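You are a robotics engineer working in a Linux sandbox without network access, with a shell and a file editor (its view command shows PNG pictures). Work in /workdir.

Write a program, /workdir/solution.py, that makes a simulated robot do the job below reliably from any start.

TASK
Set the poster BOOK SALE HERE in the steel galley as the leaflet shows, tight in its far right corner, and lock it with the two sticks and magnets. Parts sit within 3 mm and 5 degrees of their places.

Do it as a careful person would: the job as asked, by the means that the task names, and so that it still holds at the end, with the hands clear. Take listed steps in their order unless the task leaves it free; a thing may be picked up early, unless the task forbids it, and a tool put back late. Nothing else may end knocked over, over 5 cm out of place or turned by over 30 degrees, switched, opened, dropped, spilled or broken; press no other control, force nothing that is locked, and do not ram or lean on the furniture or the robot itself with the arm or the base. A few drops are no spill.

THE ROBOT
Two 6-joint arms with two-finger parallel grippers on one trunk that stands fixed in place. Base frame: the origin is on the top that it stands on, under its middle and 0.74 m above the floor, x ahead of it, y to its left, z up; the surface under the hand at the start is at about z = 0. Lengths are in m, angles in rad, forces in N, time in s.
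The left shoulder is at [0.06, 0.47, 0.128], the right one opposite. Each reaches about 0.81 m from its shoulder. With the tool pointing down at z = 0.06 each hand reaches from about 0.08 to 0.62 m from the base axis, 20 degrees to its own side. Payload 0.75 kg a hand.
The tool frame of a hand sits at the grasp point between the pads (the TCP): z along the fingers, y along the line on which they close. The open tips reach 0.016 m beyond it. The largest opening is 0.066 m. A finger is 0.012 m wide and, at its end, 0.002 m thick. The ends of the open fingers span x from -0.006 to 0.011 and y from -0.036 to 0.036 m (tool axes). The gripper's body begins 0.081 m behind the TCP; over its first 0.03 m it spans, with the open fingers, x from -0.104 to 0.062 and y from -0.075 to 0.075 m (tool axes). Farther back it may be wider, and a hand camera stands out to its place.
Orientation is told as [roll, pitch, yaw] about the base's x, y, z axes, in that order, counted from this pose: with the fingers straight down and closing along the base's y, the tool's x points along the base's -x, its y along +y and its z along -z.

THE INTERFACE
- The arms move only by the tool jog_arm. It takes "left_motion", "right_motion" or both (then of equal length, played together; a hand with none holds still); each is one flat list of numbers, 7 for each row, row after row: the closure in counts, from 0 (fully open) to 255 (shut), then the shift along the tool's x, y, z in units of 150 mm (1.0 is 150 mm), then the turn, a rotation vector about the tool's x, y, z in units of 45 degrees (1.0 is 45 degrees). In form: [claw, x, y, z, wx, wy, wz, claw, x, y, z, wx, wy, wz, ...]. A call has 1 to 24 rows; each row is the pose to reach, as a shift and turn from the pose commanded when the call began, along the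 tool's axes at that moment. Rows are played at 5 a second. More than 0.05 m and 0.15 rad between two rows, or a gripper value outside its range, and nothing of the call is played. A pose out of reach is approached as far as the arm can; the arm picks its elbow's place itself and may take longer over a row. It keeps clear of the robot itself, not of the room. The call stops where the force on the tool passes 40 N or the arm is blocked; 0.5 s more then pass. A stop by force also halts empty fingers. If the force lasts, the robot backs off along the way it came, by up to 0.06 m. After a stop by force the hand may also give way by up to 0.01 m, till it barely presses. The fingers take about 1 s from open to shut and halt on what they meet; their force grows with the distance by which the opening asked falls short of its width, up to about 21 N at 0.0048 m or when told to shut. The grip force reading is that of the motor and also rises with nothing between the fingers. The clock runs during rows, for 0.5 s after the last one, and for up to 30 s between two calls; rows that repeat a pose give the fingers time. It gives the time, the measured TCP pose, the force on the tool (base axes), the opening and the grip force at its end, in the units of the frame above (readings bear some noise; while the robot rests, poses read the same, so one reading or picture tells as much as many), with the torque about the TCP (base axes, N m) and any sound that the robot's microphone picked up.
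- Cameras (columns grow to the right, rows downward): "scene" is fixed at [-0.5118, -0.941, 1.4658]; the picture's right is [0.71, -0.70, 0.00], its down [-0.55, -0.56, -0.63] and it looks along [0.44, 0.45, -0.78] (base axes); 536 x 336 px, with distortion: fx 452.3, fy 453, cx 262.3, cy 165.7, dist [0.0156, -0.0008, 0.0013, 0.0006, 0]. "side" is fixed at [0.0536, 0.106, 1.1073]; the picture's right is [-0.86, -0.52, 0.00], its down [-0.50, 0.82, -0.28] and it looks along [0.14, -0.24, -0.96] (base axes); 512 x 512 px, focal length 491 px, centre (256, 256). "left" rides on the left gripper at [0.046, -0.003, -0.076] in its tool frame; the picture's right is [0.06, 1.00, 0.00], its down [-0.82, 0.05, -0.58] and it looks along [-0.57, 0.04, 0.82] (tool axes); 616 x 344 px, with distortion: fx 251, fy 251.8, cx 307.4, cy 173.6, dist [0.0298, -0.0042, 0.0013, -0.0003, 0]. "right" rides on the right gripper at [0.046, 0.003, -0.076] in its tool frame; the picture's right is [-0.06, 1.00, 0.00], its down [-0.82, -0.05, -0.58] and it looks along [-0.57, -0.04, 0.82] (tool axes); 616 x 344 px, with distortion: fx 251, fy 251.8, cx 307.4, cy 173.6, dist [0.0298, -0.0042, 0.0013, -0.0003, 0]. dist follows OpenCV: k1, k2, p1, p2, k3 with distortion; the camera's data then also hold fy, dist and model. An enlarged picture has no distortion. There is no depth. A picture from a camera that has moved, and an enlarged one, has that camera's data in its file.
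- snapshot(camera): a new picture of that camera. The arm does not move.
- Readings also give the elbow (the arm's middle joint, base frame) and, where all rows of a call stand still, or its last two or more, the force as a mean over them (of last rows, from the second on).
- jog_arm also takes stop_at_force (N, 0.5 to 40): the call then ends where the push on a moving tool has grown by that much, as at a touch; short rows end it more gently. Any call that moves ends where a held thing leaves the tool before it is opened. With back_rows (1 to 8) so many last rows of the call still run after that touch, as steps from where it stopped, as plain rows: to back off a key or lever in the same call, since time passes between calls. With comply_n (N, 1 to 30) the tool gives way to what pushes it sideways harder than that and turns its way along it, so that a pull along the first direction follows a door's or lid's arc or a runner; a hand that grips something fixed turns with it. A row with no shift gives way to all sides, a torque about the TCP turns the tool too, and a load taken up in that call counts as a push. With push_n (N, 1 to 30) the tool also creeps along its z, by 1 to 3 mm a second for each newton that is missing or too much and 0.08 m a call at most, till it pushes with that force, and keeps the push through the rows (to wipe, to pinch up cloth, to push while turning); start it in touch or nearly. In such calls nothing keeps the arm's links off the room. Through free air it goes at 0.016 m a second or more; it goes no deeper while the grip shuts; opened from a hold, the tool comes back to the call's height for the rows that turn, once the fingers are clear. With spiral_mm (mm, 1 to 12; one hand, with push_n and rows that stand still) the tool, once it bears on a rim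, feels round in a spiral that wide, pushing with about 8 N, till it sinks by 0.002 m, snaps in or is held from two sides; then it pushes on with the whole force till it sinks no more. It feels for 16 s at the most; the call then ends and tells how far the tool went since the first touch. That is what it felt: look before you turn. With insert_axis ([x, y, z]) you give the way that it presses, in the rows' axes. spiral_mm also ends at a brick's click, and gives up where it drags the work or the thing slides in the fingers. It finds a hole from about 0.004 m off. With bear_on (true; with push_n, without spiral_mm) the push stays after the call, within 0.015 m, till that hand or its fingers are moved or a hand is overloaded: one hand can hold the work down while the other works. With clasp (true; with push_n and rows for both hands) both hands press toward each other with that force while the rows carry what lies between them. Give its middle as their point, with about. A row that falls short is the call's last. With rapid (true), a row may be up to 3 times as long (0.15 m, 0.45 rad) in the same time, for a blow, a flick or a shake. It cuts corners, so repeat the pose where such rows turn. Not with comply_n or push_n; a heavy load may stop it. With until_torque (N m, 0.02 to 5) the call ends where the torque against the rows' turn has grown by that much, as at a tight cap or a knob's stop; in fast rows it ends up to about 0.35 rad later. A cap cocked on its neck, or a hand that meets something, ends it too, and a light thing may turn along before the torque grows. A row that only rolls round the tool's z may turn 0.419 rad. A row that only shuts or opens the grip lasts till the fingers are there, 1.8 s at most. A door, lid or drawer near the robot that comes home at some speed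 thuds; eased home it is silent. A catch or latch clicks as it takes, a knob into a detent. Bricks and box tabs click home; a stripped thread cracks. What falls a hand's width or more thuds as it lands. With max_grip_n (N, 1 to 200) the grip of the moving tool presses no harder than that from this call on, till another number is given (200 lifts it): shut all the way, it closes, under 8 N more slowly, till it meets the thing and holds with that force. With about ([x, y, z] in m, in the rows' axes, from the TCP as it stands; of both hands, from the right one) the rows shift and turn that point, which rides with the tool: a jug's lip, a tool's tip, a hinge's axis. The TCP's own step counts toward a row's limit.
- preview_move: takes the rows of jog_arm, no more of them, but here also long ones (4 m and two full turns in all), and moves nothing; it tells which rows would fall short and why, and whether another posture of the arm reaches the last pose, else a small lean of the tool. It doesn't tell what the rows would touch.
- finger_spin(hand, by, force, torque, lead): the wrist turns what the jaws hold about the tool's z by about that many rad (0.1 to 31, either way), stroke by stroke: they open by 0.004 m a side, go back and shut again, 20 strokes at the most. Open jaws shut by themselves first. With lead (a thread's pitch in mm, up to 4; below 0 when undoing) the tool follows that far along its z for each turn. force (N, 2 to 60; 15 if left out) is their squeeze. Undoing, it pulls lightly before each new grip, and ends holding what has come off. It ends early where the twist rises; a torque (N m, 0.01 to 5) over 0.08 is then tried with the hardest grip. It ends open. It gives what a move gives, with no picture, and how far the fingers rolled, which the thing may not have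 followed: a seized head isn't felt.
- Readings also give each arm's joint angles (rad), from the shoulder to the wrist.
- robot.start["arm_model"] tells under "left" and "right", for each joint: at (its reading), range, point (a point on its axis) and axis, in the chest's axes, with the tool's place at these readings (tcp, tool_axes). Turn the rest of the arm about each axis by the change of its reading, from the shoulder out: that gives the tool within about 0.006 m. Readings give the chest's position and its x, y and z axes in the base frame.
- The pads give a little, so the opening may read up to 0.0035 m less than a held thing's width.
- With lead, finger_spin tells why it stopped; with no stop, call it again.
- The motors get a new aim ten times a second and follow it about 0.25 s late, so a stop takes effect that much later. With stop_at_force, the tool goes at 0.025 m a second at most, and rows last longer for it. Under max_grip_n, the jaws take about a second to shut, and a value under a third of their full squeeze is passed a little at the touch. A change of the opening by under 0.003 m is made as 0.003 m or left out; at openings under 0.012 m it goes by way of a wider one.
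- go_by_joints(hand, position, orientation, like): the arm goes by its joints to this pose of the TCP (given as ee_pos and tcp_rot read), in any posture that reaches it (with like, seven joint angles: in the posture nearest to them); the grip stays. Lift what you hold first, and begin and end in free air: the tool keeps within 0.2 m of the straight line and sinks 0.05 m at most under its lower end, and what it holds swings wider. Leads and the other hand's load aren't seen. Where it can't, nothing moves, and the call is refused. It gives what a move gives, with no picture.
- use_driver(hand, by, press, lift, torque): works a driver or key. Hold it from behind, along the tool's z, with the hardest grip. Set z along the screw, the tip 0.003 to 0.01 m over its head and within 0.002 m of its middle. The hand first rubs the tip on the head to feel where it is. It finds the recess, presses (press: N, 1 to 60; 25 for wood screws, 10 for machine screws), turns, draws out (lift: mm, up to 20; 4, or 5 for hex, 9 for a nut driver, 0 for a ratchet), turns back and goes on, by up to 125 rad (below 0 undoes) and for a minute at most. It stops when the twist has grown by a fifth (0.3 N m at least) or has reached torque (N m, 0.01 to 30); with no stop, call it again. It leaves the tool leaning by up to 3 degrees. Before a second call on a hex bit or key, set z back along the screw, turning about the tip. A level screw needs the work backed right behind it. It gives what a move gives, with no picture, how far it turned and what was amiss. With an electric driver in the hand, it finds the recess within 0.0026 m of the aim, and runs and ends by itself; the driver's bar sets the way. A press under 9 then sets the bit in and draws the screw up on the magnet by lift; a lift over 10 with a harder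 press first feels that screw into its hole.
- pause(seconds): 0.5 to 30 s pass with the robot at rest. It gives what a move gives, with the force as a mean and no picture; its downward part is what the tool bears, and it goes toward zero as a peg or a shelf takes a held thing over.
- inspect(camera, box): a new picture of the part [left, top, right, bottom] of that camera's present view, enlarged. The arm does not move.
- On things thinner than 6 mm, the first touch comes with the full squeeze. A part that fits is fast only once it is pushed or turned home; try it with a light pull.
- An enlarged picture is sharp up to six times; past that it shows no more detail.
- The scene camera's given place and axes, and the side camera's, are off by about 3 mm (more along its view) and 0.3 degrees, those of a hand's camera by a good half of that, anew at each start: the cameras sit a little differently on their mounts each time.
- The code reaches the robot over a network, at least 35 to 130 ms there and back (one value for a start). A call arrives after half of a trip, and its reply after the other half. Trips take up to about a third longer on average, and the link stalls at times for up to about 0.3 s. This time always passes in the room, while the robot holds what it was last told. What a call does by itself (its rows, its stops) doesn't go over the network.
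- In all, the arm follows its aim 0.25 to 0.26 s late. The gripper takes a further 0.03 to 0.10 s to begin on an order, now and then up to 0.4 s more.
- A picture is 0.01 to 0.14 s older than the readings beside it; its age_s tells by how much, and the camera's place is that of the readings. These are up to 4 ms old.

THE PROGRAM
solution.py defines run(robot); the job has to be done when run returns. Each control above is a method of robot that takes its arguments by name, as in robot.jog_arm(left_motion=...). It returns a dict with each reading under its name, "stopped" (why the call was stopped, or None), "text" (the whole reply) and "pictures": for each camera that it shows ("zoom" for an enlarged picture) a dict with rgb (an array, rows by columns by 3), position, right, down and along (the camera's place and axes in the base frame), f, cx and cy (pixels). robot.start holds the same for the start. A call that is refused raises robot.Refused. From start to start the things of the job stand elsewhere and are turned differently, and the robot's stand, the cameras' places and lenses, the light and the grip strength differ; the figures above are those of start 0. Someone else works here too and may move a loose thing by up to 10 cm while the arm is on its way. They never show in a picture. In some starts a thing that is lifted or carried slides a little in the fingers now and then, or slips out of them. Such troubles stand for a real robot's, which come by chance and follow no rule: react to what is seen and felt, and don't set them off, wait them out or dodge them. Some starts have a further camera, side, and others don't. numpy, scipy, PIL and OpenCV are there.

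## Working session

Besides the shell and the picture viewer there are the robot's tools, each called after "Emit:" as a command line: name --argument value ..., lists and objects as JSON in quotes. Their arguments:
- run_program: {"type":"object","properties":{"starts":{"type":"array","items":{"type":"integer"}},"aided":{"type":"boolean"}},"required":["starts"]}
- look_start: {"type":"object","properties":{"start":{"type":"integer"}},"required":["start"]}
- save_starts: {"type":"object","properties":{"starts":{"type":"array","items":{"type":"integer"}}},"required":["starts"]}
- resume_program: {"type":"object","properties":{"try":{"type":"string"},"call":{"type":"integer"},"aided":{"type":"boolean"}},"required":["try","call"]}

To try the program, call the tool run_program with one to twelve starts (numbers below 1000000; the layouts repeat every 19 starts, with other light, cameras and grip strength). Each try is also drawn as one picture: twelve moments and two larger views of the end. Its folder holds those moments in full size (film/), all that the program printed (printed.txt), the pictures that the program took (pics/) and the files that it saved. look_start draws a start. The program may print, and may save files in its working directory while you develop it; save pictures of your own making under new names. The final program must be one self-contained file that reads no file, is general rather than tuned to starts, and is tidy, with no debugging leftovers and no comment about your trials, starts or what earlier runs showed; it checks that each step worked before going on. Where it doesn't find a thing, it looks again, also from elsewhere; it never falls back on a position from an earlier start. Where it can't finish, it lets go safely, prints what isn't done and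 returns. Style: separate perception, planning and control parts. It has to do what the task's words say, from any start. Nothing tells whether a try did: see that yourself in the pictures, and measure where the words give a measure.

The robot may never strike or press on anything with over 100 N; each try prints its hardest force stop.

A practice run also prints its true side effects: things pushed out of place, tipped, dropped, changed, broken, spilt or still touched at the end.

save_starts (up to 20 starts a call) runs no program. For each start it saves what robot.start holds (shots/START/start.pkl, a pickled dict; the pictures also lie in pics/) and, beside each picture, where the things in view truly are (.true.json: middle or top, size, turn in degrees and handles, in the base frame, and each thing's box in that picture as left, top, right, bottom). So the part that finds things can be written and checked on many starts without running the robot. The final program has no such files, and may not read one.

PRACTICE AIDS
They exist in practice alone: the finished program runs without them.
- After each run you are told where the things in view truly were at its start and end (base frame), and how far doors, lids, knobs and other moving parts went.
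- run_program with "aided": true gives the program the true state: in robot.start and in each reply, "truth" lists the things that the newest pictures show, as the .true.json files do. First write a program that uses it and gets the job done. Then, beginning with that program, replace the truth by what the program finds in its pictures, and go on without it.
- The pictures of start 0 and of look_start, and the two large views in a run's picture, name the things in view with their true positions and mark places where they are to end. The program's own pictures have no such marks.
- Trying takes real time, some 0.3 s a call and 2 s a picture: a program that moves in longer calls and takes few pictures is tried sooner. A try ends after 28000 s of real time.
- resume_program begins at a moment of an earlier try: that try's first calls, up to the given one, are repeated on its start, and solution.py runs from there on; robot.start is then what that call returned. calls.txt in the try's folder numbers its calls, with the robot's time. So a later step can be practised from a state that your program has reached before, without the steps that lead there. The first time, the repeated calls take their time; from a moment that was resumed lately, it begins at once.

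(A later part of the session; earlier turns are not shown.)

```bash
cd /workdir && cat src/4_vision.py
```

```text
# ======================================================================================
# Perception: one picture
# ======================================================================================

def camera_pose(picture):
    axes = np.array([picture["right"], picture["down"], picture["along"]]).T
    return frame(orthonormal(axes), picture["position"])


def classify(rgb):
    """Which pixels have the colour of which material."""
    r, g, b = np.moveaxis((rgb + 3) / (rgb + 3).sum(-1, keepdims=True), -1, 0)
    grey = (np.abs(g - (r + b) / 2) < 0.035) & (r - b < 0.07) & (b - r < 0.09)
    green = (g - r > 0.05) & (g - b > 0.015)
    return {STEEL: grey & ~green, BOARD: green, INK: grey,
            WOOD: (r - b > 0.085) & (r - g < 0.15) & (b > 0.16),
            RED: (r - g > 0.2) & (g - b < 0.035),
            BROWN: (g < 0.326) & (r - g > 0.07) & (r - g < 0.3) & (g - b > 0.025),
            BLUE: b - r > 0.18,
            YELLOW: (b < 0.175) & (r - g < 0.14) & (g - b > 0.18)}


def colour_gains(pictures):
    """The gains of red, green and blue that give the green board its own colour in a camera's pictures."""
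    rgb = np.vstack([cv2.resize(picture["rgb"].astype(np.float32), None, fx=0.25, fy=0.25,
                                interpolation=cv2.INTER_AREA).reshape(-1, 3) for picture in pictures]) + 3
    shares = rgb / rgb.sum(1, keepdims=True)
    green = (norm(shares - CHROMA[BOARD], axis=1) < 0.08) & (shares[:, 1] > 0.365) & (rgb[:, 1] > 50)
    return CHROMA[BOARD] / np.median(shares[green], 0) if green.mean() > 0.02 else np.ones(3)


class View:
    """A hand camera's picture, its pose T, and the part of it that the fingers leave free."""

    def __init__(self, picture, model, gap):
        self.rgb = cv2.GaussianBlur(picture["rgb"] * np.float32(model.gains), (0, 0), 0.7)
        self.focal = np.array([picture["f"], picture.get("fy", picture["f"])])
        self.centre = np.array([picture["cx"], picture["cy"]]) - 0.5
        self.distortion = np.array(picture.get("dist", np.zeros(5)), float)
        self.size = np.array(self.rgb.shape[1::-1])
        self.T = model.mount
        self.free = np.ones(self.rgb.shape[:2], np.uint8)
        for rings in on_both_fingers(FINGER_RINGS, gap):
            for i in range(len(rings) - 1):
                hull = self.outline(rings[i:i + 2].reshape(-1, 3))
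                cv2.fillConvexPoly(self.free, hull, 0)
                cv2.polylines(self.free, [hull], True, 0, 6 if i == 0 else 16)

    @property
    def eye(self):
        return self.T[:3, 3]

    def project(self, points):
        local = (np.asarray(points) - self.eye) @ self.T[:3, :3]
        depth = np.maximum(local[..., 2], 1e-3)
        x, y = np.clip(local[..., 0] / depth, -2.5, 2.5), np.clip(local[..., 1] / depth, -2.5, 2.5)
        k1, k2, p1, p2 = self.distortion[:4]
        r2 = x * x + y * y
        k = 1 + r2 * (k1 + r2 * k2)
        return np.stack([x * k + 2 * p1 * x * y + p2 * (r2 + 2 * x * x),
                         y * k + 2 * p2 * x * y + p1 * (r2 + 2 * y * y)], -1) * self.focal + self.centre

    def on_level(self, pixels, z):
        """Where the rays through these pixels meet the height z."""
        K = np.array([[self.focal[0], 0, self.centre[0]], [0, self.focal[1], self.centre[1]], [0, 0, 1]])
        xy = cv2.undistortPoints(np.asarray(pixels, float).reshape(-1, 1, 2), K, self.distortion).reshape(-1, 2)
        rays = np.c_[xy, np.ones(len(xy))] @ self.T[:3, :3].T
        return self.eye + rays * (z - self.eye[2]) / np.minimum(rays[:, 2:], -1e-3)

    def sample(self, pixels):
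        pixels = pixels.astype(np.float32)
        return cv2.remap(self.rgb, pixels[..., 0], pixels[..., 1], cv2.INTER_LINEAR)

    def sees(self, pixels, margin=3):
        inside = ((pixels >= margin) & (pixels < self.size - 1 - margin)).all(-1)
        index = np.where(inside[..., None], pixels + 0.5, 0).astype(int)
        return inside & (self.free[index[..., 1], index[..., 0]] > 0)

    def pixels_per_mm(self, point):
        return self.focal[0] * MM / norm(point - self.eye)

    def outline(self, points):
        return cv2.convexHull(self.project(points).round().astype(np.int32))

    def silhouette(self, bodies):
        mask = np.zeros_like(self.free)
        for body in bodies:
            for corners in body.corners().reshape(-1, 8, 3):
                if ((corners - self.eye) @ self.T[:3, 2]).min() > 0.02:
                    cv2.fillConvexPoly(mask, self.outline(corners), 1)
        return mask

    def share_seen(self, body, others=()):
        """How much of the body's upper half lies in the picture, hidden neither by the fingers nor by others."""
        points = apply(body.T, body.shape.edges[::5, 0])
        points = points[points[:, 2] > points[:, 2].min() + 0.4 * np.ptp(points[:, 2])]
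        seen = self.sees(self.project(points))
        reach = 1 - 3 * MM / norm(points - self.eye, axis=1)
        return np.mean(seen & (cast_rays(self.eye, points, others)[0] > reach)) if seen.any() else 0.0

    def sharpness(self, point):
        """Pixels per mm on a level surface, in its most foreshortened direction."""
        return self.pixels_per_mm(point) * max(unit(self.eye - point)[2], 0.05)

    def colour_share(self, body, others):
        """How much of what should show of the body has the colour that it should."""
        points = apply(body.T, body.shape.core)
        pixels = self.project(points)
        far, material, _ = cast_rays(self.eye, points, [body])
        seen = self.sees(pixels) & (far < cast_rays(self.eye, points, others)[0]) & (material != STEEL)
        colours = classify(self.sample(pixels[None])[0])
        return sum((colours[each] & seen & (material == each)).sum() for each in colours) / max(seen.sum(), 1)

    def patch_share(self, body, others):
        """How much the body covers of the patches of its colour that it touches and others do not explain."""
        drawn = cv2.dilate(self.silhouette([body]), np.ones((5, 5), np.uint8))
        explained = self.silhouette([other for other in others if other.shape.material == body.shape.material])
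        mask = classify(self.rgb)[body.shape.material] & self.free & (drawn | (1 - explained))
        labels = cv2.connectedComponents(mask)[1]
        patches = np.isin(labels, labels[drawn * mask > 0])
        return drawn[patches].sum() / max(patches.sum(), 1)

    def from_above(self, z, cell, region=(-0.04, 0.64, -0.68, 0.68)):
        """The picture laid out on the height z: points, their colours, and which of them are seen."""
        x, y = np.meshgrid(np.arange(*region[:2], cell), np.arange(*region[2:], cell), indexing="ij")
        points = np.stack([x, y, np.full_like(x, z)], -1)
        pixels, rays = self.project(points), unit(points - self.eye)
        seen = self.sees(pixels, 1) & (rays @ self.T[:3, 2] > 0.2) & (rays[..., 2] < -0.5)
        return points, self.sample(pixels), seen


def cast_rays(eye, points, bodies):
    """The first box on each ray: how far it is (1 at the point), its material, and the z of its face's normal."""
    rays = (points - eye).astype(np.float32)
    far, material, up = np.full(len(rays), 9.0), np.full(len(rays), TABLE), np.ones(len(rays))
    for body in bodies:
        R = body.T[:3, :3]
        origin, local = (eye - body.centre) @ R, (rays @ R.astype(np.float32)).T
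        inverse = 1 / np.where(np.abs(local) < 1e-9, 1e-9, local)
        for (low, high), colour in body.shape.faces:
            a, b = (low - origin)[:, None] * inverse, (high - origin)[:, None] * inverse
            entries = np.minimum(a, b)
            entry = entries.max(0)
            hit = np.flatnonzero((entry < np.maximum(a, b).min(0)) & (entry < far) & (entry > 0))
            axis = entries[:, hit].argmax(0)
            far[hit], material[hit] = entry[hit], colour
            up[hit] = -np.sign(inverse[axis, hit]) * R[2, axis]
        for rise in np.array([3, 2, 1, 0.1]) * MM if body.shape.letter else ():
            entry = (body.shape.boxes[0, 1, 2] + rise - origin[2]) * inverse[2]
            hit = (entry < far) & (entry > 0) & body.shape.inked(origin[:2, None] + entry * local[:2])
            far[hit], material[hit] = entry[hit], INK
    return far, material, up


def clearance(part, others, portion=...):
    """How far the part, or a portion of its core, could sink till it met something; below zero if it lies too deep."""
    points = apply(part.T, part.shape.core[portion])
    far = cast_rays(part.centre + 4 * EZ, points, others)[0]
    return min(4 * (far.min() - 1), points[:, 2].min()) - SKIN


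def expected_edges(view, bodies, others):
    """The bodies' edge samples that should show, with the material and facing inside and outside of each."""
    columns = []
    for i, body in enumerate(bodies):
        edges = body.shape.edges @ body.T[:3, :3].T
        edges[:, 0] += body.centre
        facing = np.einsum("nij,nj->ni", edges[:, 2:], unit(view.eye - edges[:, 0]))
        rim = (facing[:, 0] > 0) != (facing[:, 1] > 0)
        k = np.where(body.shape.is_ink, rim, facing.max(1) > 0.03) & view.sees(view.project(edges[:, 0]))
        columns.append((np.full(k.sum(), i), edges[k], rim[k], body.shape.is_ink[k]))
    owner, edges, rim, ink = (np.concatenate(column) for column in zip(*columns))
    points = edges[:, 0]
    outward = unit(np.cross(points - view.eye, edges[:, 1]))
    outward *= np.where((outward * (edges[:, 2] + edges[:, 3])).sum(1) < 0, -1, 1)[:, None]
    distance = norm(points - view.eye, axis=1)
    step = np.clip(1.8 * distance / view.focal[0], 0.5 * MM, 1.5 * MM)
    beside = np.vstack([points - step[:, None] * outward, points + step[:, None] * outward])
    far, material, up = (a.reshape(2, -1) for a in cast_rays(view.eye, beside, [*bodies, *others]))
    depth = (far - 1) * distance
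    own = np.array([body.shape.material for body in bodies])[owner]
    flush = (material[0] == material[1]) & (np.abs(up[0] - up[1]) < 0.5) & (np.abs(depth[0] - depth[1]) < 5 * MM)
    k = (depth.max(0) > -2 * step - MM) & (material[0] == np.where(ink, INK, own))
    k &= np.where((material == INK).any(0), (material == WOOD).any(0), True)
    k &= ~(flush & (rim | (up[0] > 0.5)))
    points, pixels = points[k], view.project(points[k])
    along = unit(view.project(points + 1e-4 * edges[k, 1]) - pixels)
    across = np.c_[-along[:, 1], along[:, 0]]
    across *= np.sign((across * (view.project(points + 1e-4 * outward[k]) - pixels)).sum(1))[:, None]
    lengthwise = np.array([body.T[:3, 0] for body in bodies])[owner[k]]
    return SimpleNamespace(owner=owner[k], points=points, pixels=pixels, along=along, across=across,
                           material=material[:, k], up=up[:, k], is_end=np.abs((lengthwise * edges[k, 1]).sum(1)) < 0.5)


def match_edges(view, edges, reach):
    """For each expected edge, the four likeliest steps of colour across it: their distances and weights."""
    steps = np.arange(-int(reach) - 3, int(reach) + 4)
    line = edges.pixels[:, None] + steps[None, :, None] * edges.across[:, None]
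    rgb = np.mean([view.sample(line + side * edges.along[:, None]) for side in (-1.3, 0, 1.3)], 0) + 4
    seen = view.sees(line, 1)
    light = rgb.sum(2)
    chroma = rgb / light[..., None]
    inner, outer = CHROMA[edges.material]
    change = chroma[:, 4:] - chroma[:, :-4]
    toward = (change * unit(outer - inner)[:, None]).sum(2)
    by_colour = np.clip(toward / (0.35 * norm(outer - inner, axis=1)[:, None] + 0.004), 0, 1)
    by_colour *= toward > 0.6 * norm(change, axis=2)

    # Where both sides have much the same colour, the brightness tells: tops are brighter than sides, and ink is dark.
    same, ink, up = edges.material[0] == edges.material[1], edges.material == INK, edges.up
    plain = same | np.isin(edges.material, (WOOD, TABLE)).all(0)
    sign = np.where(np.abs(up[0] - up[1]) > 0.5, np.sign(up[1] - up[0]), -1 * (same & (up[0] > 0.5)))
    sign = np.where(ink.any(0), 1.0 * ink[0] - ink[1], sign * (same | ~plain) * (edges.material[0] != RED))[:, None]
    brighter = (light[:, 4:] - light[:, :-4]) / (light[:, 4:] + light[:, :-4])
    brighter = np.where(sign == 0, np.abs(brighter), sign * brighter)
    stray = np.maximum(norm(chroma[:, 4:] - outer[:, None], axis=2) * ~ink[1, :, None],
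                       norm(chroma[:, :-4] - inner[:, None], axis=2) * ~ink[0, :, None])
    allowed = 0.05 + 0.35 * norm(np.where(ink[0, :, None], outer, inner) - 1 / 3, axis=1)[:, None]
    by_light = np.clip(brighter / np.where(plain, 0.06, 0.15)[:, None], 0, 1) * np.clip(2 - 1.3 * stray / allowed, 0, 1)
    by_light *= (plain | np.isin(edges.material, (WOOD, INK, BROWN)).all(0))[:, None]
    by_colour *= ~(plain | ink.any(0))[:, None]

    fitting = np.maximum(by_light, by_colour) * (seen[:, :-4] & seen[:, 4:])
    slope = norm(rgb[:, 3:-1] - rgb[:, 1:-3], axis=2)
    before, here, after = slope[:, :-2], slope[:, 1:-1], slope[:, 2:]
    weight = ((here >= before) & (here > after)) * fitting[:, 1:-1] * here / (here + 10)
    fraction = np.clip(0.5 * (before - after) / np.minimum(before - 2 * here + after, -1e-6), -1, 1)
    best = np.argsort(-weight, axis=1)[:, :4]
    return (np.take_along_axis(steps[3:-3] + fraction, best, 1), np.take_along_axis(weight, best, 1),
            np.where(plain, 0.5, 1.0))


def fit(view, bodies, others, reaches, prior=None, means=None):
    """Moves the camera and the bodies onto the picture's edges, searching so many pixels far in turn.

    prior is the joint covariance of the camera's and the bodies' poses about their means; without
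    it the camera stays. Gives the joint covariance after the fit, and for each body how many edge
    samples show, what share of them was found, and how many of those lie at its ends.
    """
    things = [view, *bodies]
    means = means or [thing.T for thing in things]
    if prior is None:
        prior = block_diag(1e-14 * np.eye(6), *[body.cov for body in bodies])
    information = stiffness = np.linalg.inv(prior)
    count = found = ends = np.zeros(len(bodies))
    for reach in reaches:
        edges = expected_edges(view, bodies, others)
        if len(edges.owner) == 0:
            break
        distances, weights, trust = match_edges(view, edges, reach)
        slope = np.stack([((view.project(edges.points + 1e-5 * axis) - edges.pixels) * edges.across).sum(1) / 1e-5
                          for axis in np.eye(3)], 1)
        J = np.zeros((len(slope), len(prior)))
        J[:, :6] = -np.c_[slope, np.cross(edges.points - view.eye, slope)]
        for i, body in enumerate(bodies):
            k = edges.owner == i
            J[k, 6 * i + 6:6 * i + 12] = np.c_[slope[k], np.cross(edges.points[k] - body.centre, slope[k])]
        pull = stiffness @ np.concatenate([offset(thing.T, mean) for thing, mean in zip(things, means)])
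        change = np.zeros(len(prior))
        for width in np.geomspace(max(reach / 2, 0.8), max(reach / 8, 0.6), 6):
            likely = weights * np.exp(-0.5 * ((distances - (J @ change)[:, None]) / width) ** 2)
< truncated lines 264-274 >
...cov), 6)],
                           count=count, score=found / np.maximum(count, 1e-9), ends=ends)


def measure_mount(views):
    """The shift of the camera in the tool frame that puts the open fingers' outlines where they show."""
    back = np.arange(2, 28, 2.0)[:, None]
    outer, inner = np.array([0.196, 0.458, -1]), np.array([-0.344, 0.092, -1])
    points = np.vstack([[7.36, 5.27, 16] + back * outer, [-1.68, 0, 16] + back * inner]) * MM
    directions = np.repeat([outer, inner], len(back), 0)
    is_outer = np.tile(np.arange(len(points)) < len(back), 2)
    steps, shifts = np.arange(-14, 14.1, 0.25), []
    for view, gap in views:
        at = np.vstack(on_both_fingers(points, gap))
        pixels = view.project(at)
        along = unit(view.project(np.vstack(on_both_fingers(points + 1e-4 * directions, gap))) - pixels)
        across = np.c_[-along[:, 1], along[:, 0]]
        across *= np.where(is_outer, -np.sign(across[:, 1]), -np.sign(across[:, 0] * at[:, 1]))[:, None]
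        light = view.sample(pixels[:, None] + steps[None, :, None] * across[:, None]).sum(2)
        rise = np.maximum(light[:, 4:] - light[:, :-4], 0)
        contrast = rise / (light[:, 4:] + light[:, :-4] + 30)
        near = rise ** 2 * (np.abs(np.arange(rise.shape[1]) - contrast.argmax(1)[:, None]) <= 8)
        distance = near @ steps[2:-2] / np.maximum(near.sum(1), 1e-9)
        J = np.stack([((view.project(at - 1e-5 * axis) - pixels) * across).sum(1) / 1e-5 for axis in np.eye(3)], 1)
        weight = clear = 1.0 * (contrast.max(1) > 0.1)
        for _ in range(10):
            shift = np.linalg.solve((J.T * weight) @ J + 1e4 * np.eye(3), J.T @ (weight * distance))
            weight = clear / (1 + ((distance - J @ shift) / 0.5) ** 2)
        shifts.append(shift)
    return np.median(shifts, 0)


def find_galley(views):
    """The rough pose of the grey tray on the green board, and how well it fits there."""
    cell, evidence = 4 * MM, 0.0
    for view in views:
        points, rgb, seen = view.from_above(FLOOR_Z + 4 * MM, cell)
        colours = classify(rgb)
        evidence = evidence + seen * (1.0 * colours[STEEL] - colours[BOARD])
    evidence = np.clip(evidence, -1, 1).astype(np.float32)
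    grid = np.stack(np.meshgrid(*[np.arange(-42, 43) * cell] * 2, indexing="ij"), -1)
    half = np.array([DEPTH + WALL, WIDTH + 2 * WALL]) * MM / 2
    best = (-np.inf, None)
    for yaw in np.arange(-21, 22, 3) * DEG:
        outside = (np.abs(grid @ expm(yaw * EZ)[:2, :2]) - half).max(-1)
        pattern = np.where(outside < 0, 1.0, -2.0 * (outside < 24 * MM)).astype(np.float32)
        match = cv2.GaussianBlur(cv2.filter2D(evidence, -1, pattern, borderType=cv2.BORDER_CONSTANT), (0, 0), 1)
        i, j = np.unravel_index(match.argmax(), match.shape)
        if match[i, j] > best[0]:
            corner = frame(p=[half[0] - WALL * MM, WALL * MM - half[1], 0])
            best = (match[i, j], planar([*points[i, j, :2], FLOOR_Z], yaw) @ corner)
    return best[1], best[0] / np.abs(pattern).sum()


class LetterReader:
    """Reads a block's letter by correlation with every letter at every turn."""

    CELL, HALF, TURNS = 1.5, 17, 36

    def __init__(self):
        face = [np.array([(-14.5, -20.5), (14.5, -20.5), (14.5, 20.5), (-14.5, 20.5)])]
        self.turns = np.arange(self.TURNS) * 2 * np.pi / self.TURNS
        self.faces = np.array([self._paint(face, turn).ravel() for turn in self.turns])
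        letters = -np.array([[cv2.GaussianBlur(self._paint(glyph_rings(letter), turn), (0, 0), 0.7).ravel()
                              for letter in GLYPHS] for turn in self.turns])
        faces = self.faces[:, None]
        letters -= (letters * faces).sum(2, keepdims=True) / faces.sum(2, keepdims=True)
        self.letters = letters * faces / np.sqrt((letters ** 2 * faces).sum(2, keepdims=True))

    def _paint(self, rings, turn):
        return paint([ring @ expm(turn * EZ)[:2, :2].T for ring in rings], self.CELL, self.HALF)

    def read(self, view, block, slack):
        """(correlation, letter, pose), best first, for a block whose face lies within slack cells of this one's."""
        ticks = np.arange(-self.HALF - slack, self.HALF + slack + 1) * self.CELL * MM
        x, y = np.meshgrid(ticks, ticks)
        pixels = view.project(apply(block, np.stack([x, y, np.full_like(x, 10 * MM)], -1)))
        seen = view.sees(pixels, 1)
        if seen.sum() < 100:
            return []
        woodiness = view.sample(pixels) @ WOODINESS
        woodiness = np.where(seen, woodiness - woodiness[seen].mean(), 0)
        side = 2 * self.HALF + 1
        windows = np.lib.stride_tricks.sliding_window_view(woodiness, (side, side)).reshape(-1, side * side)
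        area = self.faces.sum(1)
        energy = windows ** 2 @ self.faces.T - (windows @ self.faces.T) ** 2 / area + 40 * area
        match = (windows @ self.letters.reshape(-1, side * side).T).reshape(len(windows), self.TURNS, -1)
        match /= np.sqrt(energy)[..., None]
        readings = []
        for i, letter in enumerate(GLYPHS):
            best = match[..., i].max(0).argmax()
            for turn in (best, (best + self.TURNS // 2) % self.TURNS):
                window = match[:, turn, i].argmax()
                row, column = np.array(divmod(window, 2 * slack + 1)) - slack
                pose = block @ planar(np.array([column, row, 0]) * self.CELL * MM, self.turns[turn])
                readings.append((match[window, turn, i], letter, pose))
        return sorted(readings, key=lambda reading: -reading[0])

    def correlation(self, view, block):
        return max((match for match, letter, pose in self.read(view, block.T, 0)
                    if letter == block.kind and pose[:3, 0] @ block.T[:3, 0] > 0.99), default=0.0)


READER = LetterReader()


def fit_alone(view, body, others, within=4):
    """Fits one body, searching so many mm far, and notes its score; tells how much was found of its ends."""
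    scale = view.pixels_per_mm(body.centre)
    result = fit(view, [body], others, (3 + within * scale, 2 + within * scale / 2, 3))
    body.cov, body.score = result.covs[0], result.score[0]
    return result.ends[0]


def find_blocks(view, known, others):
    """The blocks with their letter up that are not among the known bodies."""
    points, rgb, seen = view.from_above(27 * MM, 2 * MM)
    colours, woodiness = classify(rgb), rgb @ WOODINESS
    dark = woodiness < 0.7 * cv2.morphologyEx(woodiness, cv2.MORPH_CLOSE, np.ones((5, 5), np.uint8))
    ink, wood = ((mask & seen).astype(np.uint8)
                 for mask in (colours[INK] | (colours[WOOD] & dark), colours[WOOD] & ~dark))
    ink &= 1 - cv2.morphologyEx(ink, cv2.MORPH_OPEN, np.ones((9, 9), np.uint8))
    disc = cv2.getStructuringElement(cv2.MORPH_ELLIPSE, (19, 19)).astype(np.float32)
    ink, wood = (cv2.filter2D(mask.astype(np.float32), -1, disc / disc.sum()) for mask in (ink, wood))
    blocky = np.minimum(ink, 1.5 * wood) + 0.3 * np.minimum(ink + wood, 1) * (ink > 0.1)
    blocky = cv2.GaussianBlur(blocky, (0, 0), 2)
    peaks = (blocky == cv2.dilate(blocky, np.ones((11, 11)))) & (blocky > 0.33) & seen
    found = []
    for point in points[peaks][np.argsort(-blocky[peaks])]:
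        if any(body.shape.letter and norm((body.centre - point)[:2]) < 0.022 for body in known + found):
            continue
        block = identify_block(view, point - 10 * MM * EZ, known + others + found)
        if block:
            found.append(block)
    return found


def identify_block(view, point, others):
    readings = READER.read(view, frame(p=point), 7)
    if not readings or readings[0][0] < 0.35:
        return None
    if readings[0][0] < 0.72:
        face = apply(readings[0][2], 10 * MM * EZ)
        for azimuth in np.arange(6) * np.pi / 3:
            R = expm(0.35 * np.array([np.cos(azimuth), np.sin(azimuth), 0]))
            readings += READER.read(view, frame(R, face - 10 * MM * R[:, 2]), 3)[:4]
        readings.sort(key=lambda reading: -reading[0])
    best, merit = None, 1.25
    for match, letter, pose in readings[:4]:
        if match < max(0.5, readings[0][0] - 0.12):
            break
        block = Body(letter, pose, spread(8, 10, 12, 8))
        fit_alone(view, block, others)
        match = READER.correlation(view, block)
        whole = view.share_seen(block, others) > 0.8 and view.colour_share(block, others) > 0.5
        if whole and min(match, block.score) > 0.55 and match + block.score > merit:
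            best, merit = block, match + block.score
    return best


def slide_to_ends(view, body, others, within):
    """Slides a bar along itself to where its colour is; tells whether it had to."""
    half, up = body.shape.size[0] / 2, np.abs(body.T[2, :3]).argmax()
    top = body.centre + body.T[:3, up] * np.sign(body.T[2, up]) * body.shape.size[up] / 2
    run = np.arange(-half - within, half + within, MM)
    points = top + run[:, None] * body.T[:3, 0]
    pixels = view.project(points)
    seen = view.sees(pixels, 1) & (cast_rays(view.eye, points, others)[0] > 0.98)
    seen &= (np.abs(run) < half) | (cast_rays(view.eye, points, [body])[0] > 8)
    weight = np.minimum(norm(np.gradient(pixels, axis=0), axis=1), 2)
    evidence = seen * weight * (2.0 * classify(view.sample(pixels[None])[0])[body.shape.material] - 1)
    covered = np.convolve(evidence, np.ones(round(2 * half / MM)), "valid")
    shifts = (np.arange(len(covered)) - len(covered) // 2) * MM
    best = (covered - 50 * np.abs(shifts)).argmax()
    if covered[best] < covered[len(covered) // 2] + 6:
        return False
    along = np.r_[body.T[:3, 0], 0, 0, 0]
    body.T, body.cov = shifted(body.T, shifts[best] * along[:3]), body.cov + np.outer(along, along) * (4 * MM) ** 2
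    return True


def find_coloured(view, known, others):
    """The strips, sticks and magnets that are not among the known bodies."""
    colours, found = classify(view.rgb), []
    unexplained = view.free & (1 - cv2.dilate(view.silhouette(known), np.ones((7, 7), np.uint8)))
    for kind in ("side stick", "foot stick", "strip", "magnet"):
        coloured = colours[SHAPES[kind].material] & (view.free > 0)
        mask = cv2.morphologyEx(coloured & unexplained, cv2.MORPH_OPEN, np.ones((3, 3), np.uint8))
        for points in patches(view, mask, kind):
            body = identify_patch(view, kind, points, coloured, known + others + found)
            if body and not any(other.kind == kind and overlap(other, body) for other in found):
                found.append(body)
    return found


def find_tumbled(view, letter, known, board):
    """Blocks, sought where edges show on what should be bare ground; one that shows no letter is taken for this."""
    columns, rows = np.meshgrid(np.arange(1, view.size[0], 3), np.arange(1, view.size[1], 3))
    ground = view.on_level(np.c_[columns.ravel(), rows.ravel()], 0)
    _, material, up = cast_rays(view.eye, ground, known)
    label = np.where(np.isin(material, (TABLE, BOARD, STEEL)) & (up > 0.5), material + 1, 0)
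    near_board = (np.abs(apply(inv(board.T), ground)) < BOARD_SHAPE.size / 2 + 10 * MM)[:, :2].all(1)
    near_robot = (norm(ground[:, None, :2] - COLUMNS[:, :2], axis=2) < COLUMNS[:, 2] + 8 * MM).any(1)
    label[(norm(ground - view.eye, axis=1) > 0.33) | near_robot | (near_board & (material == TABLE))] = 0
    label = cv2.resize(label.reshape(rows.shape).astype(np.uint8), tuple(view.size), interpolation=cv2.INTER_NEAREST)
    label, square = label * view.free, np.ones((9, 9), np.uint8)
    bare = (cv2.erode(label, square) == cv2.dilate(label, square)) & (label > 0)
    slope = norm(np.gradient(view.rgb, axis=(0, 1)), axis=(0, 3)) / (norm(view.rgb, axis=2) + 40)
    edges = cv2.morphologyEx(((slope > 0.035) & bare).astype(np.uint8), cv2.MORPH_CLOSE, np.ones((13, 13), np.uint8))
    mask = np.zeros_like(edges)
    for contour in cv2.findContours(edges, cv2.RETR_EXTERNAL, cv2.CHAIN_APPROX_SIMPLE)[0]:
        cv2.fillConvexPoly(mask, cv2.convexHull(contour), 1)
    blocks = [identify_block(view, points.mean(0), known) or identify_patch(view, letter, points, mask > 0, known)
              for points in patches(view, mask, letter)]
    return [block for block in blocks if block and view.sharpness(block.centre) > 0.7]


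def patches(view, mask, kind):
    """The mask's patches that are about as large as such a part, each as points at its height."""
    count, labels = cv2.connectedComponents(mask)
    for label in range(1, count):
        pixels = np.argwhere(labels == label)[:, ::-1]
        if len(pixels) >= 60:
            points = view.on_level(pixels[::1 + len(pixels) // 400], 17 * MM)
            scale = view.pixels_per_mm(points.mean(0))
            if scale > 0.45 and 0.3 < len(pixels) * (MM / scale) ** 2 / np.prod(SHAPES[kind].size[:2]) < 8:
                yield points


def overlap(a, b):
    return (np.abs(apply(inv(a.T), b.centre)) < a.shape.size / 2 + [0, 4 * MM, 15 * MM]).all()


def identify_patch(view, kind, points, mask, others):
    """The part of that kind, lying any way, that best explains a patch; a block only with its letter not up."""
    shape, middle = SHAPES[kind], points.mean(0)
    direction = np.linalg.svd(points[:, :2] - middle[:2], full_matrices=False)[2][0]
    if shape.is_bar:
        ups, turns = [EZ, EY], [0]
    elif shape.letter:
        ups, turns = shape.ups[shape.ups[:, 2] < 0.9], np.arange(12) * np.pi / 6
    else:
        ups, turns = shape.ups, np.arange(6) * np.pi / 6
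    ticks = np.linspace(-0.6, 0.6, 45) * shape.size.max()
    grid = middle + np.array([(x, y, 0) for x in ticks for y in ticks if np.hypot(x, y) < ticks[-1]])
    grid = grid[view.sees(view.project(grid))]
    columns, rows = view.project(grid).round().astype(int).T
    marked = mask[rows, columns]

    def drawn(body):
        return ~np.isin(cast_rays(view.eye, grid, [body])[1], (TABLE, STEEL))

    def agreement(body):
        return (drawn(body) & marked).sum() / max((drawn(body) | marked).sum(), 1)

    guesses = []
    for up, turn in itertools.product(ups, turns):
        R = expm((np.arctan2(direction[1], direction[0]) + turn) * EZ) @ turn_toward(up, EZ)
        body = Body(kind, frame(R, middle), spread(8, 6, 6, 10))
        if shape.is_bar:
            slide_to_ends(view, body, others, 50 * MM)
        elif drawn(body).any():
            body.T = shifted(body.T, middle - grid[drawn(body)].mean(0))
        guesses.append(body)
    best, merit = None, 1.1
    for body in sorted(guesses, key=agreement, reverse=True)[:24 if shape.letter else 10]:
        fit_alone(view, body, others, 5)
        total = body.score + agreement(body) + 0.05 * (not body.is_tumbled)
        total -= np.clip(abs(clearance(body, others)) / (40 * MM) - 0.1, 0, 0.2) * (not shape.is_bar)
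        if shape.letter:
            total += view.colour_share(body, others) - 1
        if body.score > 0.45 and total > merit and view.share_seen(body, others) > (0.45 if shape.is_bar else 0.8):
            best, merit = body, total
    return best
```

```bash
cd /workdir && cat src/5_scene.py
```

```text
# ======================================================================================
# Perception: the scene, from many pictures
# ======================================================================================

@dataclass
class Shot:
    """A hand camera's picture, with the joint readings and the finger gap that go with it."""
    picture: dict
    model: ArmModel
    q: np.ndarray
    gap: float

    def view(self):
        view = View(self.picture, self.model, self.gap)
        view.T = self.model.true_pose(self.q) @ self.model.mount
        return view


class Scene:
    """What is known of the galley, the board, the leaflet and the loose parts."""

    def __init__(self):
        self.galley = self.board = None
        self.leaflet = []
        self.parts = []
        self.lost = []  # parts that have left their places and have not been found again
        self.wanted = None  # the kind of part that is being searched for

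    def set_galley(self, T):
        self.galley = Body("galley", T, shape=GALLEY)
        self.board = Body("board", T @ BOARD_FROM_GALLEY, shape=BOARD_SHAPE)

    def chocks(self):
        return Body("chocks", self.galley.T, shape=CHOCKS)

    def fixtures(self):
        return [self.galley, self.chocks(), self.board]

    def obstacles(self, *but):
        fixed = [self.galley, self.chocks(), *self.leaflet] if self.galley else []
        return fixed + [part for part in self.parts if part not in but]

    def level(self, points, margin=0.0):
        """The height of the ground under points; the board and the galley count margin wider."""
        on_board = (np.abs(apply(inv(self.board.T), points)[..., :2]) < BOARD_SHAPE.size[:2] / 2 + margin).all(-1)
        return np.where(self.in_galley(points, margin), FLOOR_Z, np.where(on_board, BOARD_Z, 0.0))

    def in_galley(self, points, margin=0.0):
        local = apply(inv(self.galley.T), points)[..., :2] - np.array([-DEPTH, WIDTH]) * MM / 2
        return (np.abs(local) < np.array([DEPTH, WIDTH]) * MM / 2 + margin).all(-1)

    def around(self, *but):
        return [part for part in self.parts if part not in but] + self.fixtures()

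    def clashes(self, part, others):
        """Whether the part would have to reach into another one or into the galley's wall."""
        points = apply(part.T, part.shape.core)
        return any(other.distance(points) < -1.5 * MM for other in others
                   if other is self.galley or (other in self.parts and norm(other.centre - part.centre) < 0.15))

    def laid_flat(self, part):
        """The part's pose set square on the ground, if it nearly is so and all on one level; else None."""
        T = part.squared()
        corners = apply(T, part.shape.corners)
        levels = np.r_[self.level(corners, 2 * MM), self.level(corners, -2 * MM)]
        if self.in_galley(part.centre, -3 * MM) and self.in_galley(corners, 3 * MM).all():
            levels = np.array([FLOOR_Z])
        elif part.shape.is_bar and not self.level(corners, -2 * MM).any():
            levels = np.zeros(1)
        sink = corners[:, 2].min() - levels[0]
        doubt = np.sqrt(np.diag(part.cov))
        lift = np.abs((part.corners() - corners)[:, 2]).max()
        if np.ptp(levels) == 0 and abs(sink) < 2.5 * MM + 2 * doubt[2] and lift < 2.5 * MM + doubt[2]:
            return shifted(T, -sink * EZ)
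        return None

    def expectation(self, part):
        """Where a part is expected in a new picture: mean and covariance."""
        flat = self.laid_flat(part)
        if flat is None:
            return part.T, part.cov + spread(1, 1, 1, 1)
        keep, drift = np.array([1, 1, 0, 0, 0, 1]), 0.15 if self.in_galley(part.centre) else 1
        return flat, part.cov * np.outer(keep, keep) + spread(drift, 0.2, 0.4, drift)

    def disturb(self, points):
        """Notes that the hand has worked at these points, so that the parts about them may have shifted."""
        for part in self.parts:
            distance = norm(part.corners()[:, None] - points, axis=2).min()
            shift = 1.5 if distance < 0.04 else 0.5 * (distance < 0.2)
            part.cov = part.cov + spread(shift, 0, 0, shift)

    def doubt_everything(self):
        for part in self.parts:
            part.cov = part.cov + spread(2, 0, 0, 2)

    def observe(self, view, hints=()):
        """Fits the camera and the parts in its view; drops parts that are gone and adds new ones."""
        shares = {part: view.share_seen(part, self.around(part)) for part in self.parts
                  if view.pixels_per_mm(part.centre) > 0.6}
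        shares = {part: share for part, share in shares.items() if share > 0.2}
        for part in self._track(view, shares):
            sharpness = view.sharpness(part.centre)
            if sharpness > min(0.6, 0.9 * part.sharpest) and shares[part] > 0.5:
                self._check(view, part, shares[part])
                part.sharpest = max(part.sharpest, sharpness)
        self.discover(view, hints)
        for part in self.parts:
            if part.shape.is_bar and part.T[2, 2] < -0.5:
                part.T = part.T @ frame(expm(np.pi * EX))  # a bar is the same either way up

    def _track(self, view, shares):
        """Fits the camera and the parts together; a part follows the picture as far as that can be trusted."""
        near, fitted = list(shares), []
        expected = [self.expectation(part) for part in near]
        biases = [self._bias(view, part) / shares[part] for part in near]
        for part, (mean, _) in zip(near, expected):
            part.T = mean
        galley, board = (Body(body.kind, body.T, shape=body.shape) for body in (self.galley, self.board))
        prior = block_diag(spread(2, 2, 0.3, 0.3), spread(0.01, 0.01, 0.01, 0.01), spread(1, 0.1, 0.01, 0.2),
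                           *[cov + bias for (_, cov), bias in zip(expected, biases)])
        rest = [part for part in self.parts if part not in near] + [self.chocks()]
        result = fit(view, [galley, board, *near], rest, (12, 8, 5, 3), prior)
        for i, (part, (mean, cov), bias) in enumerate(zip(near, expected, biases), 2):
            change, part.score = offset(part.T, mean), result.score[i]
            gain = cov @ np.linalg.inv(cov + bias) * np.clip(4 * part.score - 1.6, 0, 1)
            if part.score > 0.65 and change @ np.linalg.solve(cov + bias, change) > 16:
                part.cov = result.covs[i] + bias
            else:
                part.T, part.cov = moved(mean, gain @ change), cov - gain @ (cov + bias - result.covs[i]) @ gain.T
            if result.count[i] > 15:
                fitted.append(part)
        return fitted

    @staticmethod
    def _bias(view, part):
        """How far off one picture may put a part."""
        return spread(1, 0.1, 0.1, 1) * 0.2 / view.sharpness(part.centre) ** 3

    def _check(self, view, part, share):
        """Makes sure that a part in clear view is where, what and which way up it is thought to be."""
        others, flat = self.around(part), self.laid_flat(part) is not None
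        slack = 0.15 * (flat and self.in_galley(part.centre))  # close neighbours blur a part's edges
        if part.score < 0.7 - slack or not flat:
            self._seek(view, part, others)
        legible = part.shape.letter and not part.is_tumbled
        if part.score < 0.5:
            likeness = READER.correlation(view, part) if legible else view.colour_share(part, others) - 0.15
            likeness *= bool(legible or part.shape.is_bar or slack)
            if part.score < 0.5 - slack and likeness < 0.6 - slack:
                self.lose(part)
        elif part.shape.letter and part.is_tumbled:
            if identify_block(view, part.centre, others):
                self.lose(part)
        elif legible:
            if share > 0.8 and view.sharpness(part.centre) > 0.9:
                self._proofread(view, part)
                if part.kind in ("S", "H") and not self.in_galley(part.centre):
                    self._weigh(view, part, part.T @ planar((0, 0, 0), np.pi), others)
        elif part.shape.is_bar:
            kept, slid = (Body(part.kind, part.T, self.expectation(part)[1]) for _ in range(2))
            if slide_to_ends(view, slid, others, 60 * MM) and not self.clashes(slid, others):
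                if fit_alone(view, slid, others, 1) > 1.5 * fit_alone(view, kept, others, 1) + 1.5:
                    part.adopt(slid)
            if part.belief < 2:
                self._weigh(view, part, self._rolled(part), others)

    def _seek(self, view, part, others):
        """Searches farther for the part's pose."""
        free = Body(part.kind, part.T, spread(6, 8, 10, 8))
        fit_alone(view, free, others, 5)
        starts = [free.T, part.T, self._rolled(part)] if part.shape.is_bar else [free.T]
        best = max((self.rested(view, Body(part.kind, T), others) for T in starts),
                   key=lambda way: self._merit(way, others))
        margin = 0.02 if self.laid_flat(part) is None else 0.2 if self.in_galley(part.centre) else 0.1
        if best.score > 0.55 and self._merit(best, others) > max(self._merit(part, others) + margin, 0.4):
            part.adopt(best)

    def _merit(self, part, others):
        """How likely a fitted pose is: lying flat is the rule, and neither hovering nor sharing room is possible."""
        merit = part.score - 0.5 * self.clashes(part, others)
        if self.laid_flat(part) is not None:
            return merit + 0.1 + 0.05 * (not part.is_tumbled)
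        misplaced = abs(clearance(part, others))
        if self.level(part.centre, 3 * MM) == 0:  # the board alone bears nothing that has its middle beside it
            misplaced = max(misplaced, clearance(part, [other for other in others if other is not self.board]))
        for end in (1, -1) if part.shape.is_bar else ():  # a bar is borne on both sides of its middle
            misplaced = max(misplaced, clearance(part, others, end * part.shape.core[:, 0] > -15 * MM))
        return merit - np.clip(misplaced / (20 * MM) - 0.1, 0, 0.3)

    def rested(self, view, part, others):
        """The part slid along its lines of sight onto the ground, flat or as it leans, whichever fits better."""
        levels = sorted({float(self.level(part.centre, margin)) for margin in (-12 * MM, 12 * MM)})
        ways = [Body(part.kind, self._projected(view, part, level), spread(4, 0.2, 0.4, 4)) for level in levels]
        for way in ways if part.shape.is_bar else ():
            slide_to_ends(view, way, others, 40 * MM)
        ray = (part.centre - view.eye) / (view.eye[2] - part.centre[2])
        ways.append(Body(part.kind, shifted(part.T, clearance(part, others) * ray), spread(4, 1.5, 5, 4)))
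        for way in ways:
            fit_alone(view, way, others, 3)
        return max(ways, key=lambda way: self._merit(way, others))

    @staticmethod
    def _projected(view, part, level):
        """The pose flat on that level in which the part would look most as it does now."""
        T, rays = part.squared(), part.corners() - view.eye
        flat = apply(T, part.shape.corners)
        heights = flat[:, 2] - flat[:, 2].min() + level
        seen = view.eye + rays * ((heights - view.eye[2]) / rays[:, 2])[:, None]
        turn = np.angle(np.vdot(*((points - points.mean(0)) @ [1, 1j, 0] for points in (flat, seen))))
        return planar(seen.mean(0), turn) @ shifted(T, -flat.mean(0))

    @staticmethod
    def _proofread(view, block):
        match, letter, pose = READER.read(view, block.T, 0)[0]
        if match > max(0.7, READER.correlation(view, block) + 0.08):
            block.kind, block.shape, block.T = letter, SHAPES[letter], pose

    def _rolled(self, bar):
        """A lying bar stood up, or a standing one laid down."""
        T = max((bar.T @ frame(expm(roll * DEG * EX)) for roll in (90, -90)), key=lambda T: T[2, 2])
        corners = apply(T, bar.shape.corners)
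        return shifted(T, (self.level(corners) - corners[:, 2]).max() * EZ)

    def _weigh(self, view, part, rival, others):
        """Gathers evidence between the part's pose and a rival one, and keeps the likelier."""
        ways = [Body(part.kind, T, spread(2, 2, 2, 1)) for T in (part.T, rival)]
        for way in ways:
            way.T, way.cov = self.expectation(way)
            fit_alone(view, way, others, 3 * part.shape.is_bar)
        if not self.clashes(ways[1], others):
            part.belief += (ways[0].score - ways[1].score) * view.pixels_per_mm(part.centre) ** 2
        if part.belief < 0:
            part.adopt(ways[1])
            part.belief = -part.belief

    def lose(self, part):
        if part in self.parts:
            self.parts.remove(part)
        self.lost.append(part)

    def discover(self, view, hints):
        """Adds the parts that show at the hinted poses, where lost parts were, or anywhere else."""
        for hint in [*hints, *self.lost]:
            if view.sharpness(hint.centre) > 0.6 and view.share_seen(hint, self.around()) > 0.5:
                self._admit(view, self.rested(view, hint, self.around()), 0.8)
        found = find_blocks(view, self.parts, self.fixtures())
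        for part in found + find_coloured(view, self.parts + found + [self.chocks()], [self.galley, self.board]):
            ways = (part, self.rested(view, part, self.around()))
            part = max(ways, key=lambda way: self._merit(way, self.around()))
            self._admit(view, part, 0.75 if self.in_galley(part.centre) else 0.45)
        letter = next((kind for kind in [part.kind for part in self.lost] + [self.wanted] if kind in GLYPHS), None)
        for block in find_tumbled(view, letter, self.around(), self.board) if letter else ():
            self._admit(view, self.rested(view, block, self.around()), 0.75)

    def _admit(self, view, part, least):
        """Adds a part whose merit is at least so high; of two sightings of one part, the better is kept."""
        printed = cast_rays(view.eye, part.centre[None], self.leaflet)[0][0] < 1
        doubles = [other for other in self.parts if other.kind == part.kind and overlap(other, part)
                   and (other.score < 0.6 or self.laid_flat(other) is None or abs(other.T[:, 0] @ part.T[:, 0]) > 0.95)]
        others = self.around(*doubles)
        least = max([least] + [self._merit(other, others) + 0.1 for other in doubles])
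        part.sharpest = view.sharpness(part.centre)
        if printed or part.sharpest < 0.2 or self.clashes(part, others) or self._merit(part, others) < least:
            return
        if doubles:
            doubles[0].adopt(part)
            return
        self.parts.append(part)
        alike = [other for other in self.lost if other.kind == part.kind]
        if alike:
            self.lost.remove(min(alike, key=lambda other: norm(other.centre - part.centre)))

    def measure_load(self, view, tool, load):
        """Fits the held part, whose pose is told in the tool frame, and hides it from later fits."""
        axes, others, best = block_diag(tool[:3, :3], tool[:3, :3]), self.around(), None
        for shift, turn in ((0, 0), (0, 12), (0, -12), (8, 0), (-8, 0), (0, 25), (0, -25), (0, 40), (0, -40)):
            slip = frame(expm(turn * DEG * EY), FINGERTIP + shift * MM * EX) @ frame(p=-FINGERTIP)
            doubt = np.r_[np.array([4, 0.7, 2]) * MM, np.array([1, 5 if best else 1.5, 1]) * DEG]
            body = Body(load.kind, tool @ slip @ load.T, axes @ np.diag(doubt ** 2) @ axes.T)
            if body.shape.is_bar:
                slide_to_ends(view, body, others, 20 * MM)
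            fit_alone(view, body, others, 3)
            if body.shape.is_bar:
                body.score *= min(view.patch_share(body, others) / 0.9, 1)
            if best is None or body.score > max(best.score + 0.15, 0.65):
                best = body
            if best.score > 0.72:
                break
        load.score = best.score
        if best.score > 0.55:
            load.T = inv(tool) @ best.T
        view.free &= 1 - cv2.dilate(view.silhouette([Body(load.kind, tool @ load.T)]), np.ones((9, 9), np.uint8))

    def find_leaflet(self, views):
        """Notes the stretch of the board's far side behind which paper stands."""
        slope = self.board.T @ frame(expm(LEAFLET_LEAN * EY), (BOARD_SHAPE.size[0] / 2 + LEAFLET_GAP, 0, -BOARD_Z))
        run = np.arange(-0.47, 0.47, 0.01)
        points = apply(slope, [[(0, y, z) for z in (0.02, 0.03, 0.04, 0.05)] for y in run])
        votes = np.zeros(len(run))
        for view in views:
            pixels = view.project(points)
            r, _, b = np.moveaxis(view.sample(pixels), -1, 0)
            seen = view.sees(pixels) & (np.abs(points[..., 1] - view.eye[1]) < 0.5 * view.eye[2])
            votes += (seen * np.where(r - b < 0.2 * r, 1, -1)).sum(1)
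        paper = run[np.convolve(np.sign(votes), np.ones(7), "same") > 2]
        if len(paper):
            box = np.array([(0, paper[0] - 0.03, 0), (0.25, paper[-1] + 0.03, 0.31)]) / MM
            self.leaflet = [Body("leaflet", slope, shape=Shape(TABLE, [box]))]


class Calibration:
    """Kalman filter over the errors of both arms' joint readings and the poses of the galley and the board."""

    PLANAR = np.eye(6)[:, [0, 1, 5]]

    def __init__(self, scene, models):
        self.scene, self.models = scene, models
        joints = np.r_[np.array([1, 1, 1, 2.5, 2.5, 2.5]) * DEG, np.full(6, 0.004)]
        self.cov = np.diag(np.r_[joints, joints, 0.03, 0.03, 0.1, 0.015, 0.015, 0.05] ** 2)
        self.cov[24:, 24:] += np.kron([[0, 1], [1, 1]], self.cov[24:27, 24:27])

    def add(self, shot, reaches, correction=np.eye(4), shifts=((0, 0),)):
        """Learns from a picture, if enough of its edges are found; gives how many are, and how many should be.

        The fit starts from the picture's pose so corrected, and from that pose shifted where it fails.
        """
        scene, model, q, view = self.scene, shot.model, shot.q, shot.view()
        first, means = 12 * self.models.index(model), [view.T, scene.galley.T, scene.board.T]
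        J = model.jacobian(model.true_angles(q), view.eye)
        H = np.zeros((18, 30))
        H[:6, first:first + 12] = np.c_[J, J * (q - model.zero)]
        H[6:, 24:] = block_diag(self.PLANAR, self.PLANAR)
        prior = H @ self.cov @ H.T + block_diag(spread(1, 1, 0.15, 0.15), *[spread(0.02, 0.02, 0.01, 0.01)] * 2)
        best = None
        for x, y in shifts:
            bodies = [Body(body.kind, body.T, shape=body.shape) for body in (scene.galley, scene.board)]
            view.T = shifted(correction @ means[0], (x * MM, y * MM, 0))
            result = fit(view, bodies, [scene.chocks(), *scene.parts], reaches, prior, means)
            result.share = result.count @ result.score / max(result.count.sum(), 40)
            result.change = np.concatenate([offset(thing.T, mean) for thing, mean in zip([view, *bodies], means)])
            best = result if best is None or result.share > best.share else best
            if best.share > 0.72:
                break
        if best.share > 0.58:
            gain = self.cov @ H.T @ np.linalg.inv(prior)
            change = gain @ best.change
            self.cov = self.cov - gain @ (prior - best.cov) @ gain.T
            for i, each in enumerate(self.models):
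                each.errors = each.errors + change[12 * i:12 * i + 12]
            scene.galley.T = moved(scene.galley.T, self.PLANAR @ change[24:27])
            scene.board.T = moved(scene.board.T, self.PLANAR @ change[27:])
        return best.count @ best.score, best.count.sum()


def calibrate(scene, surveys):
    """Learns the arms' errors and the galley's pose from each arm's shots; tells whether the result fits them."""
    models = [shots[0].model for shots in surveys]
    shifts = sorted(itertools.product((0, 16, -16), repeat=2), key=norm)
    for first in (0, 2, 3, 6):
        for model in models:
            model.errors = np.zeros(12)
        calibration, scene.galley = Calibration(scene, models), None
        for shots in surveys:
            for shot in shots[first:] + shots[:first]:
                if shot.model.errors.any():
                    calibration.add(shot, (16, 10, 6, 3, 3), shifts=shifts[:5])
                    continue
                galley, quality = find_galley([shot.view()])
                if quality > 0.3:
                    if scene.galley is None:
                        scene.set_galley(galley)
                    calibration.add(shot, (24, 16, 10, 6, 3, 3), scene.galley.T @ inv(galley), shifts)
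        if all(model.errors.any() for model in models):
            calibration = Calibration(scene, models)
            edges = [np.sum([calibration.add(shot, (6, 4, 3)) for shot in shots], 0) for shots in surveys]
            if all(found > 0.7 * expected for found, expected in edges):
                return True
    return False
```

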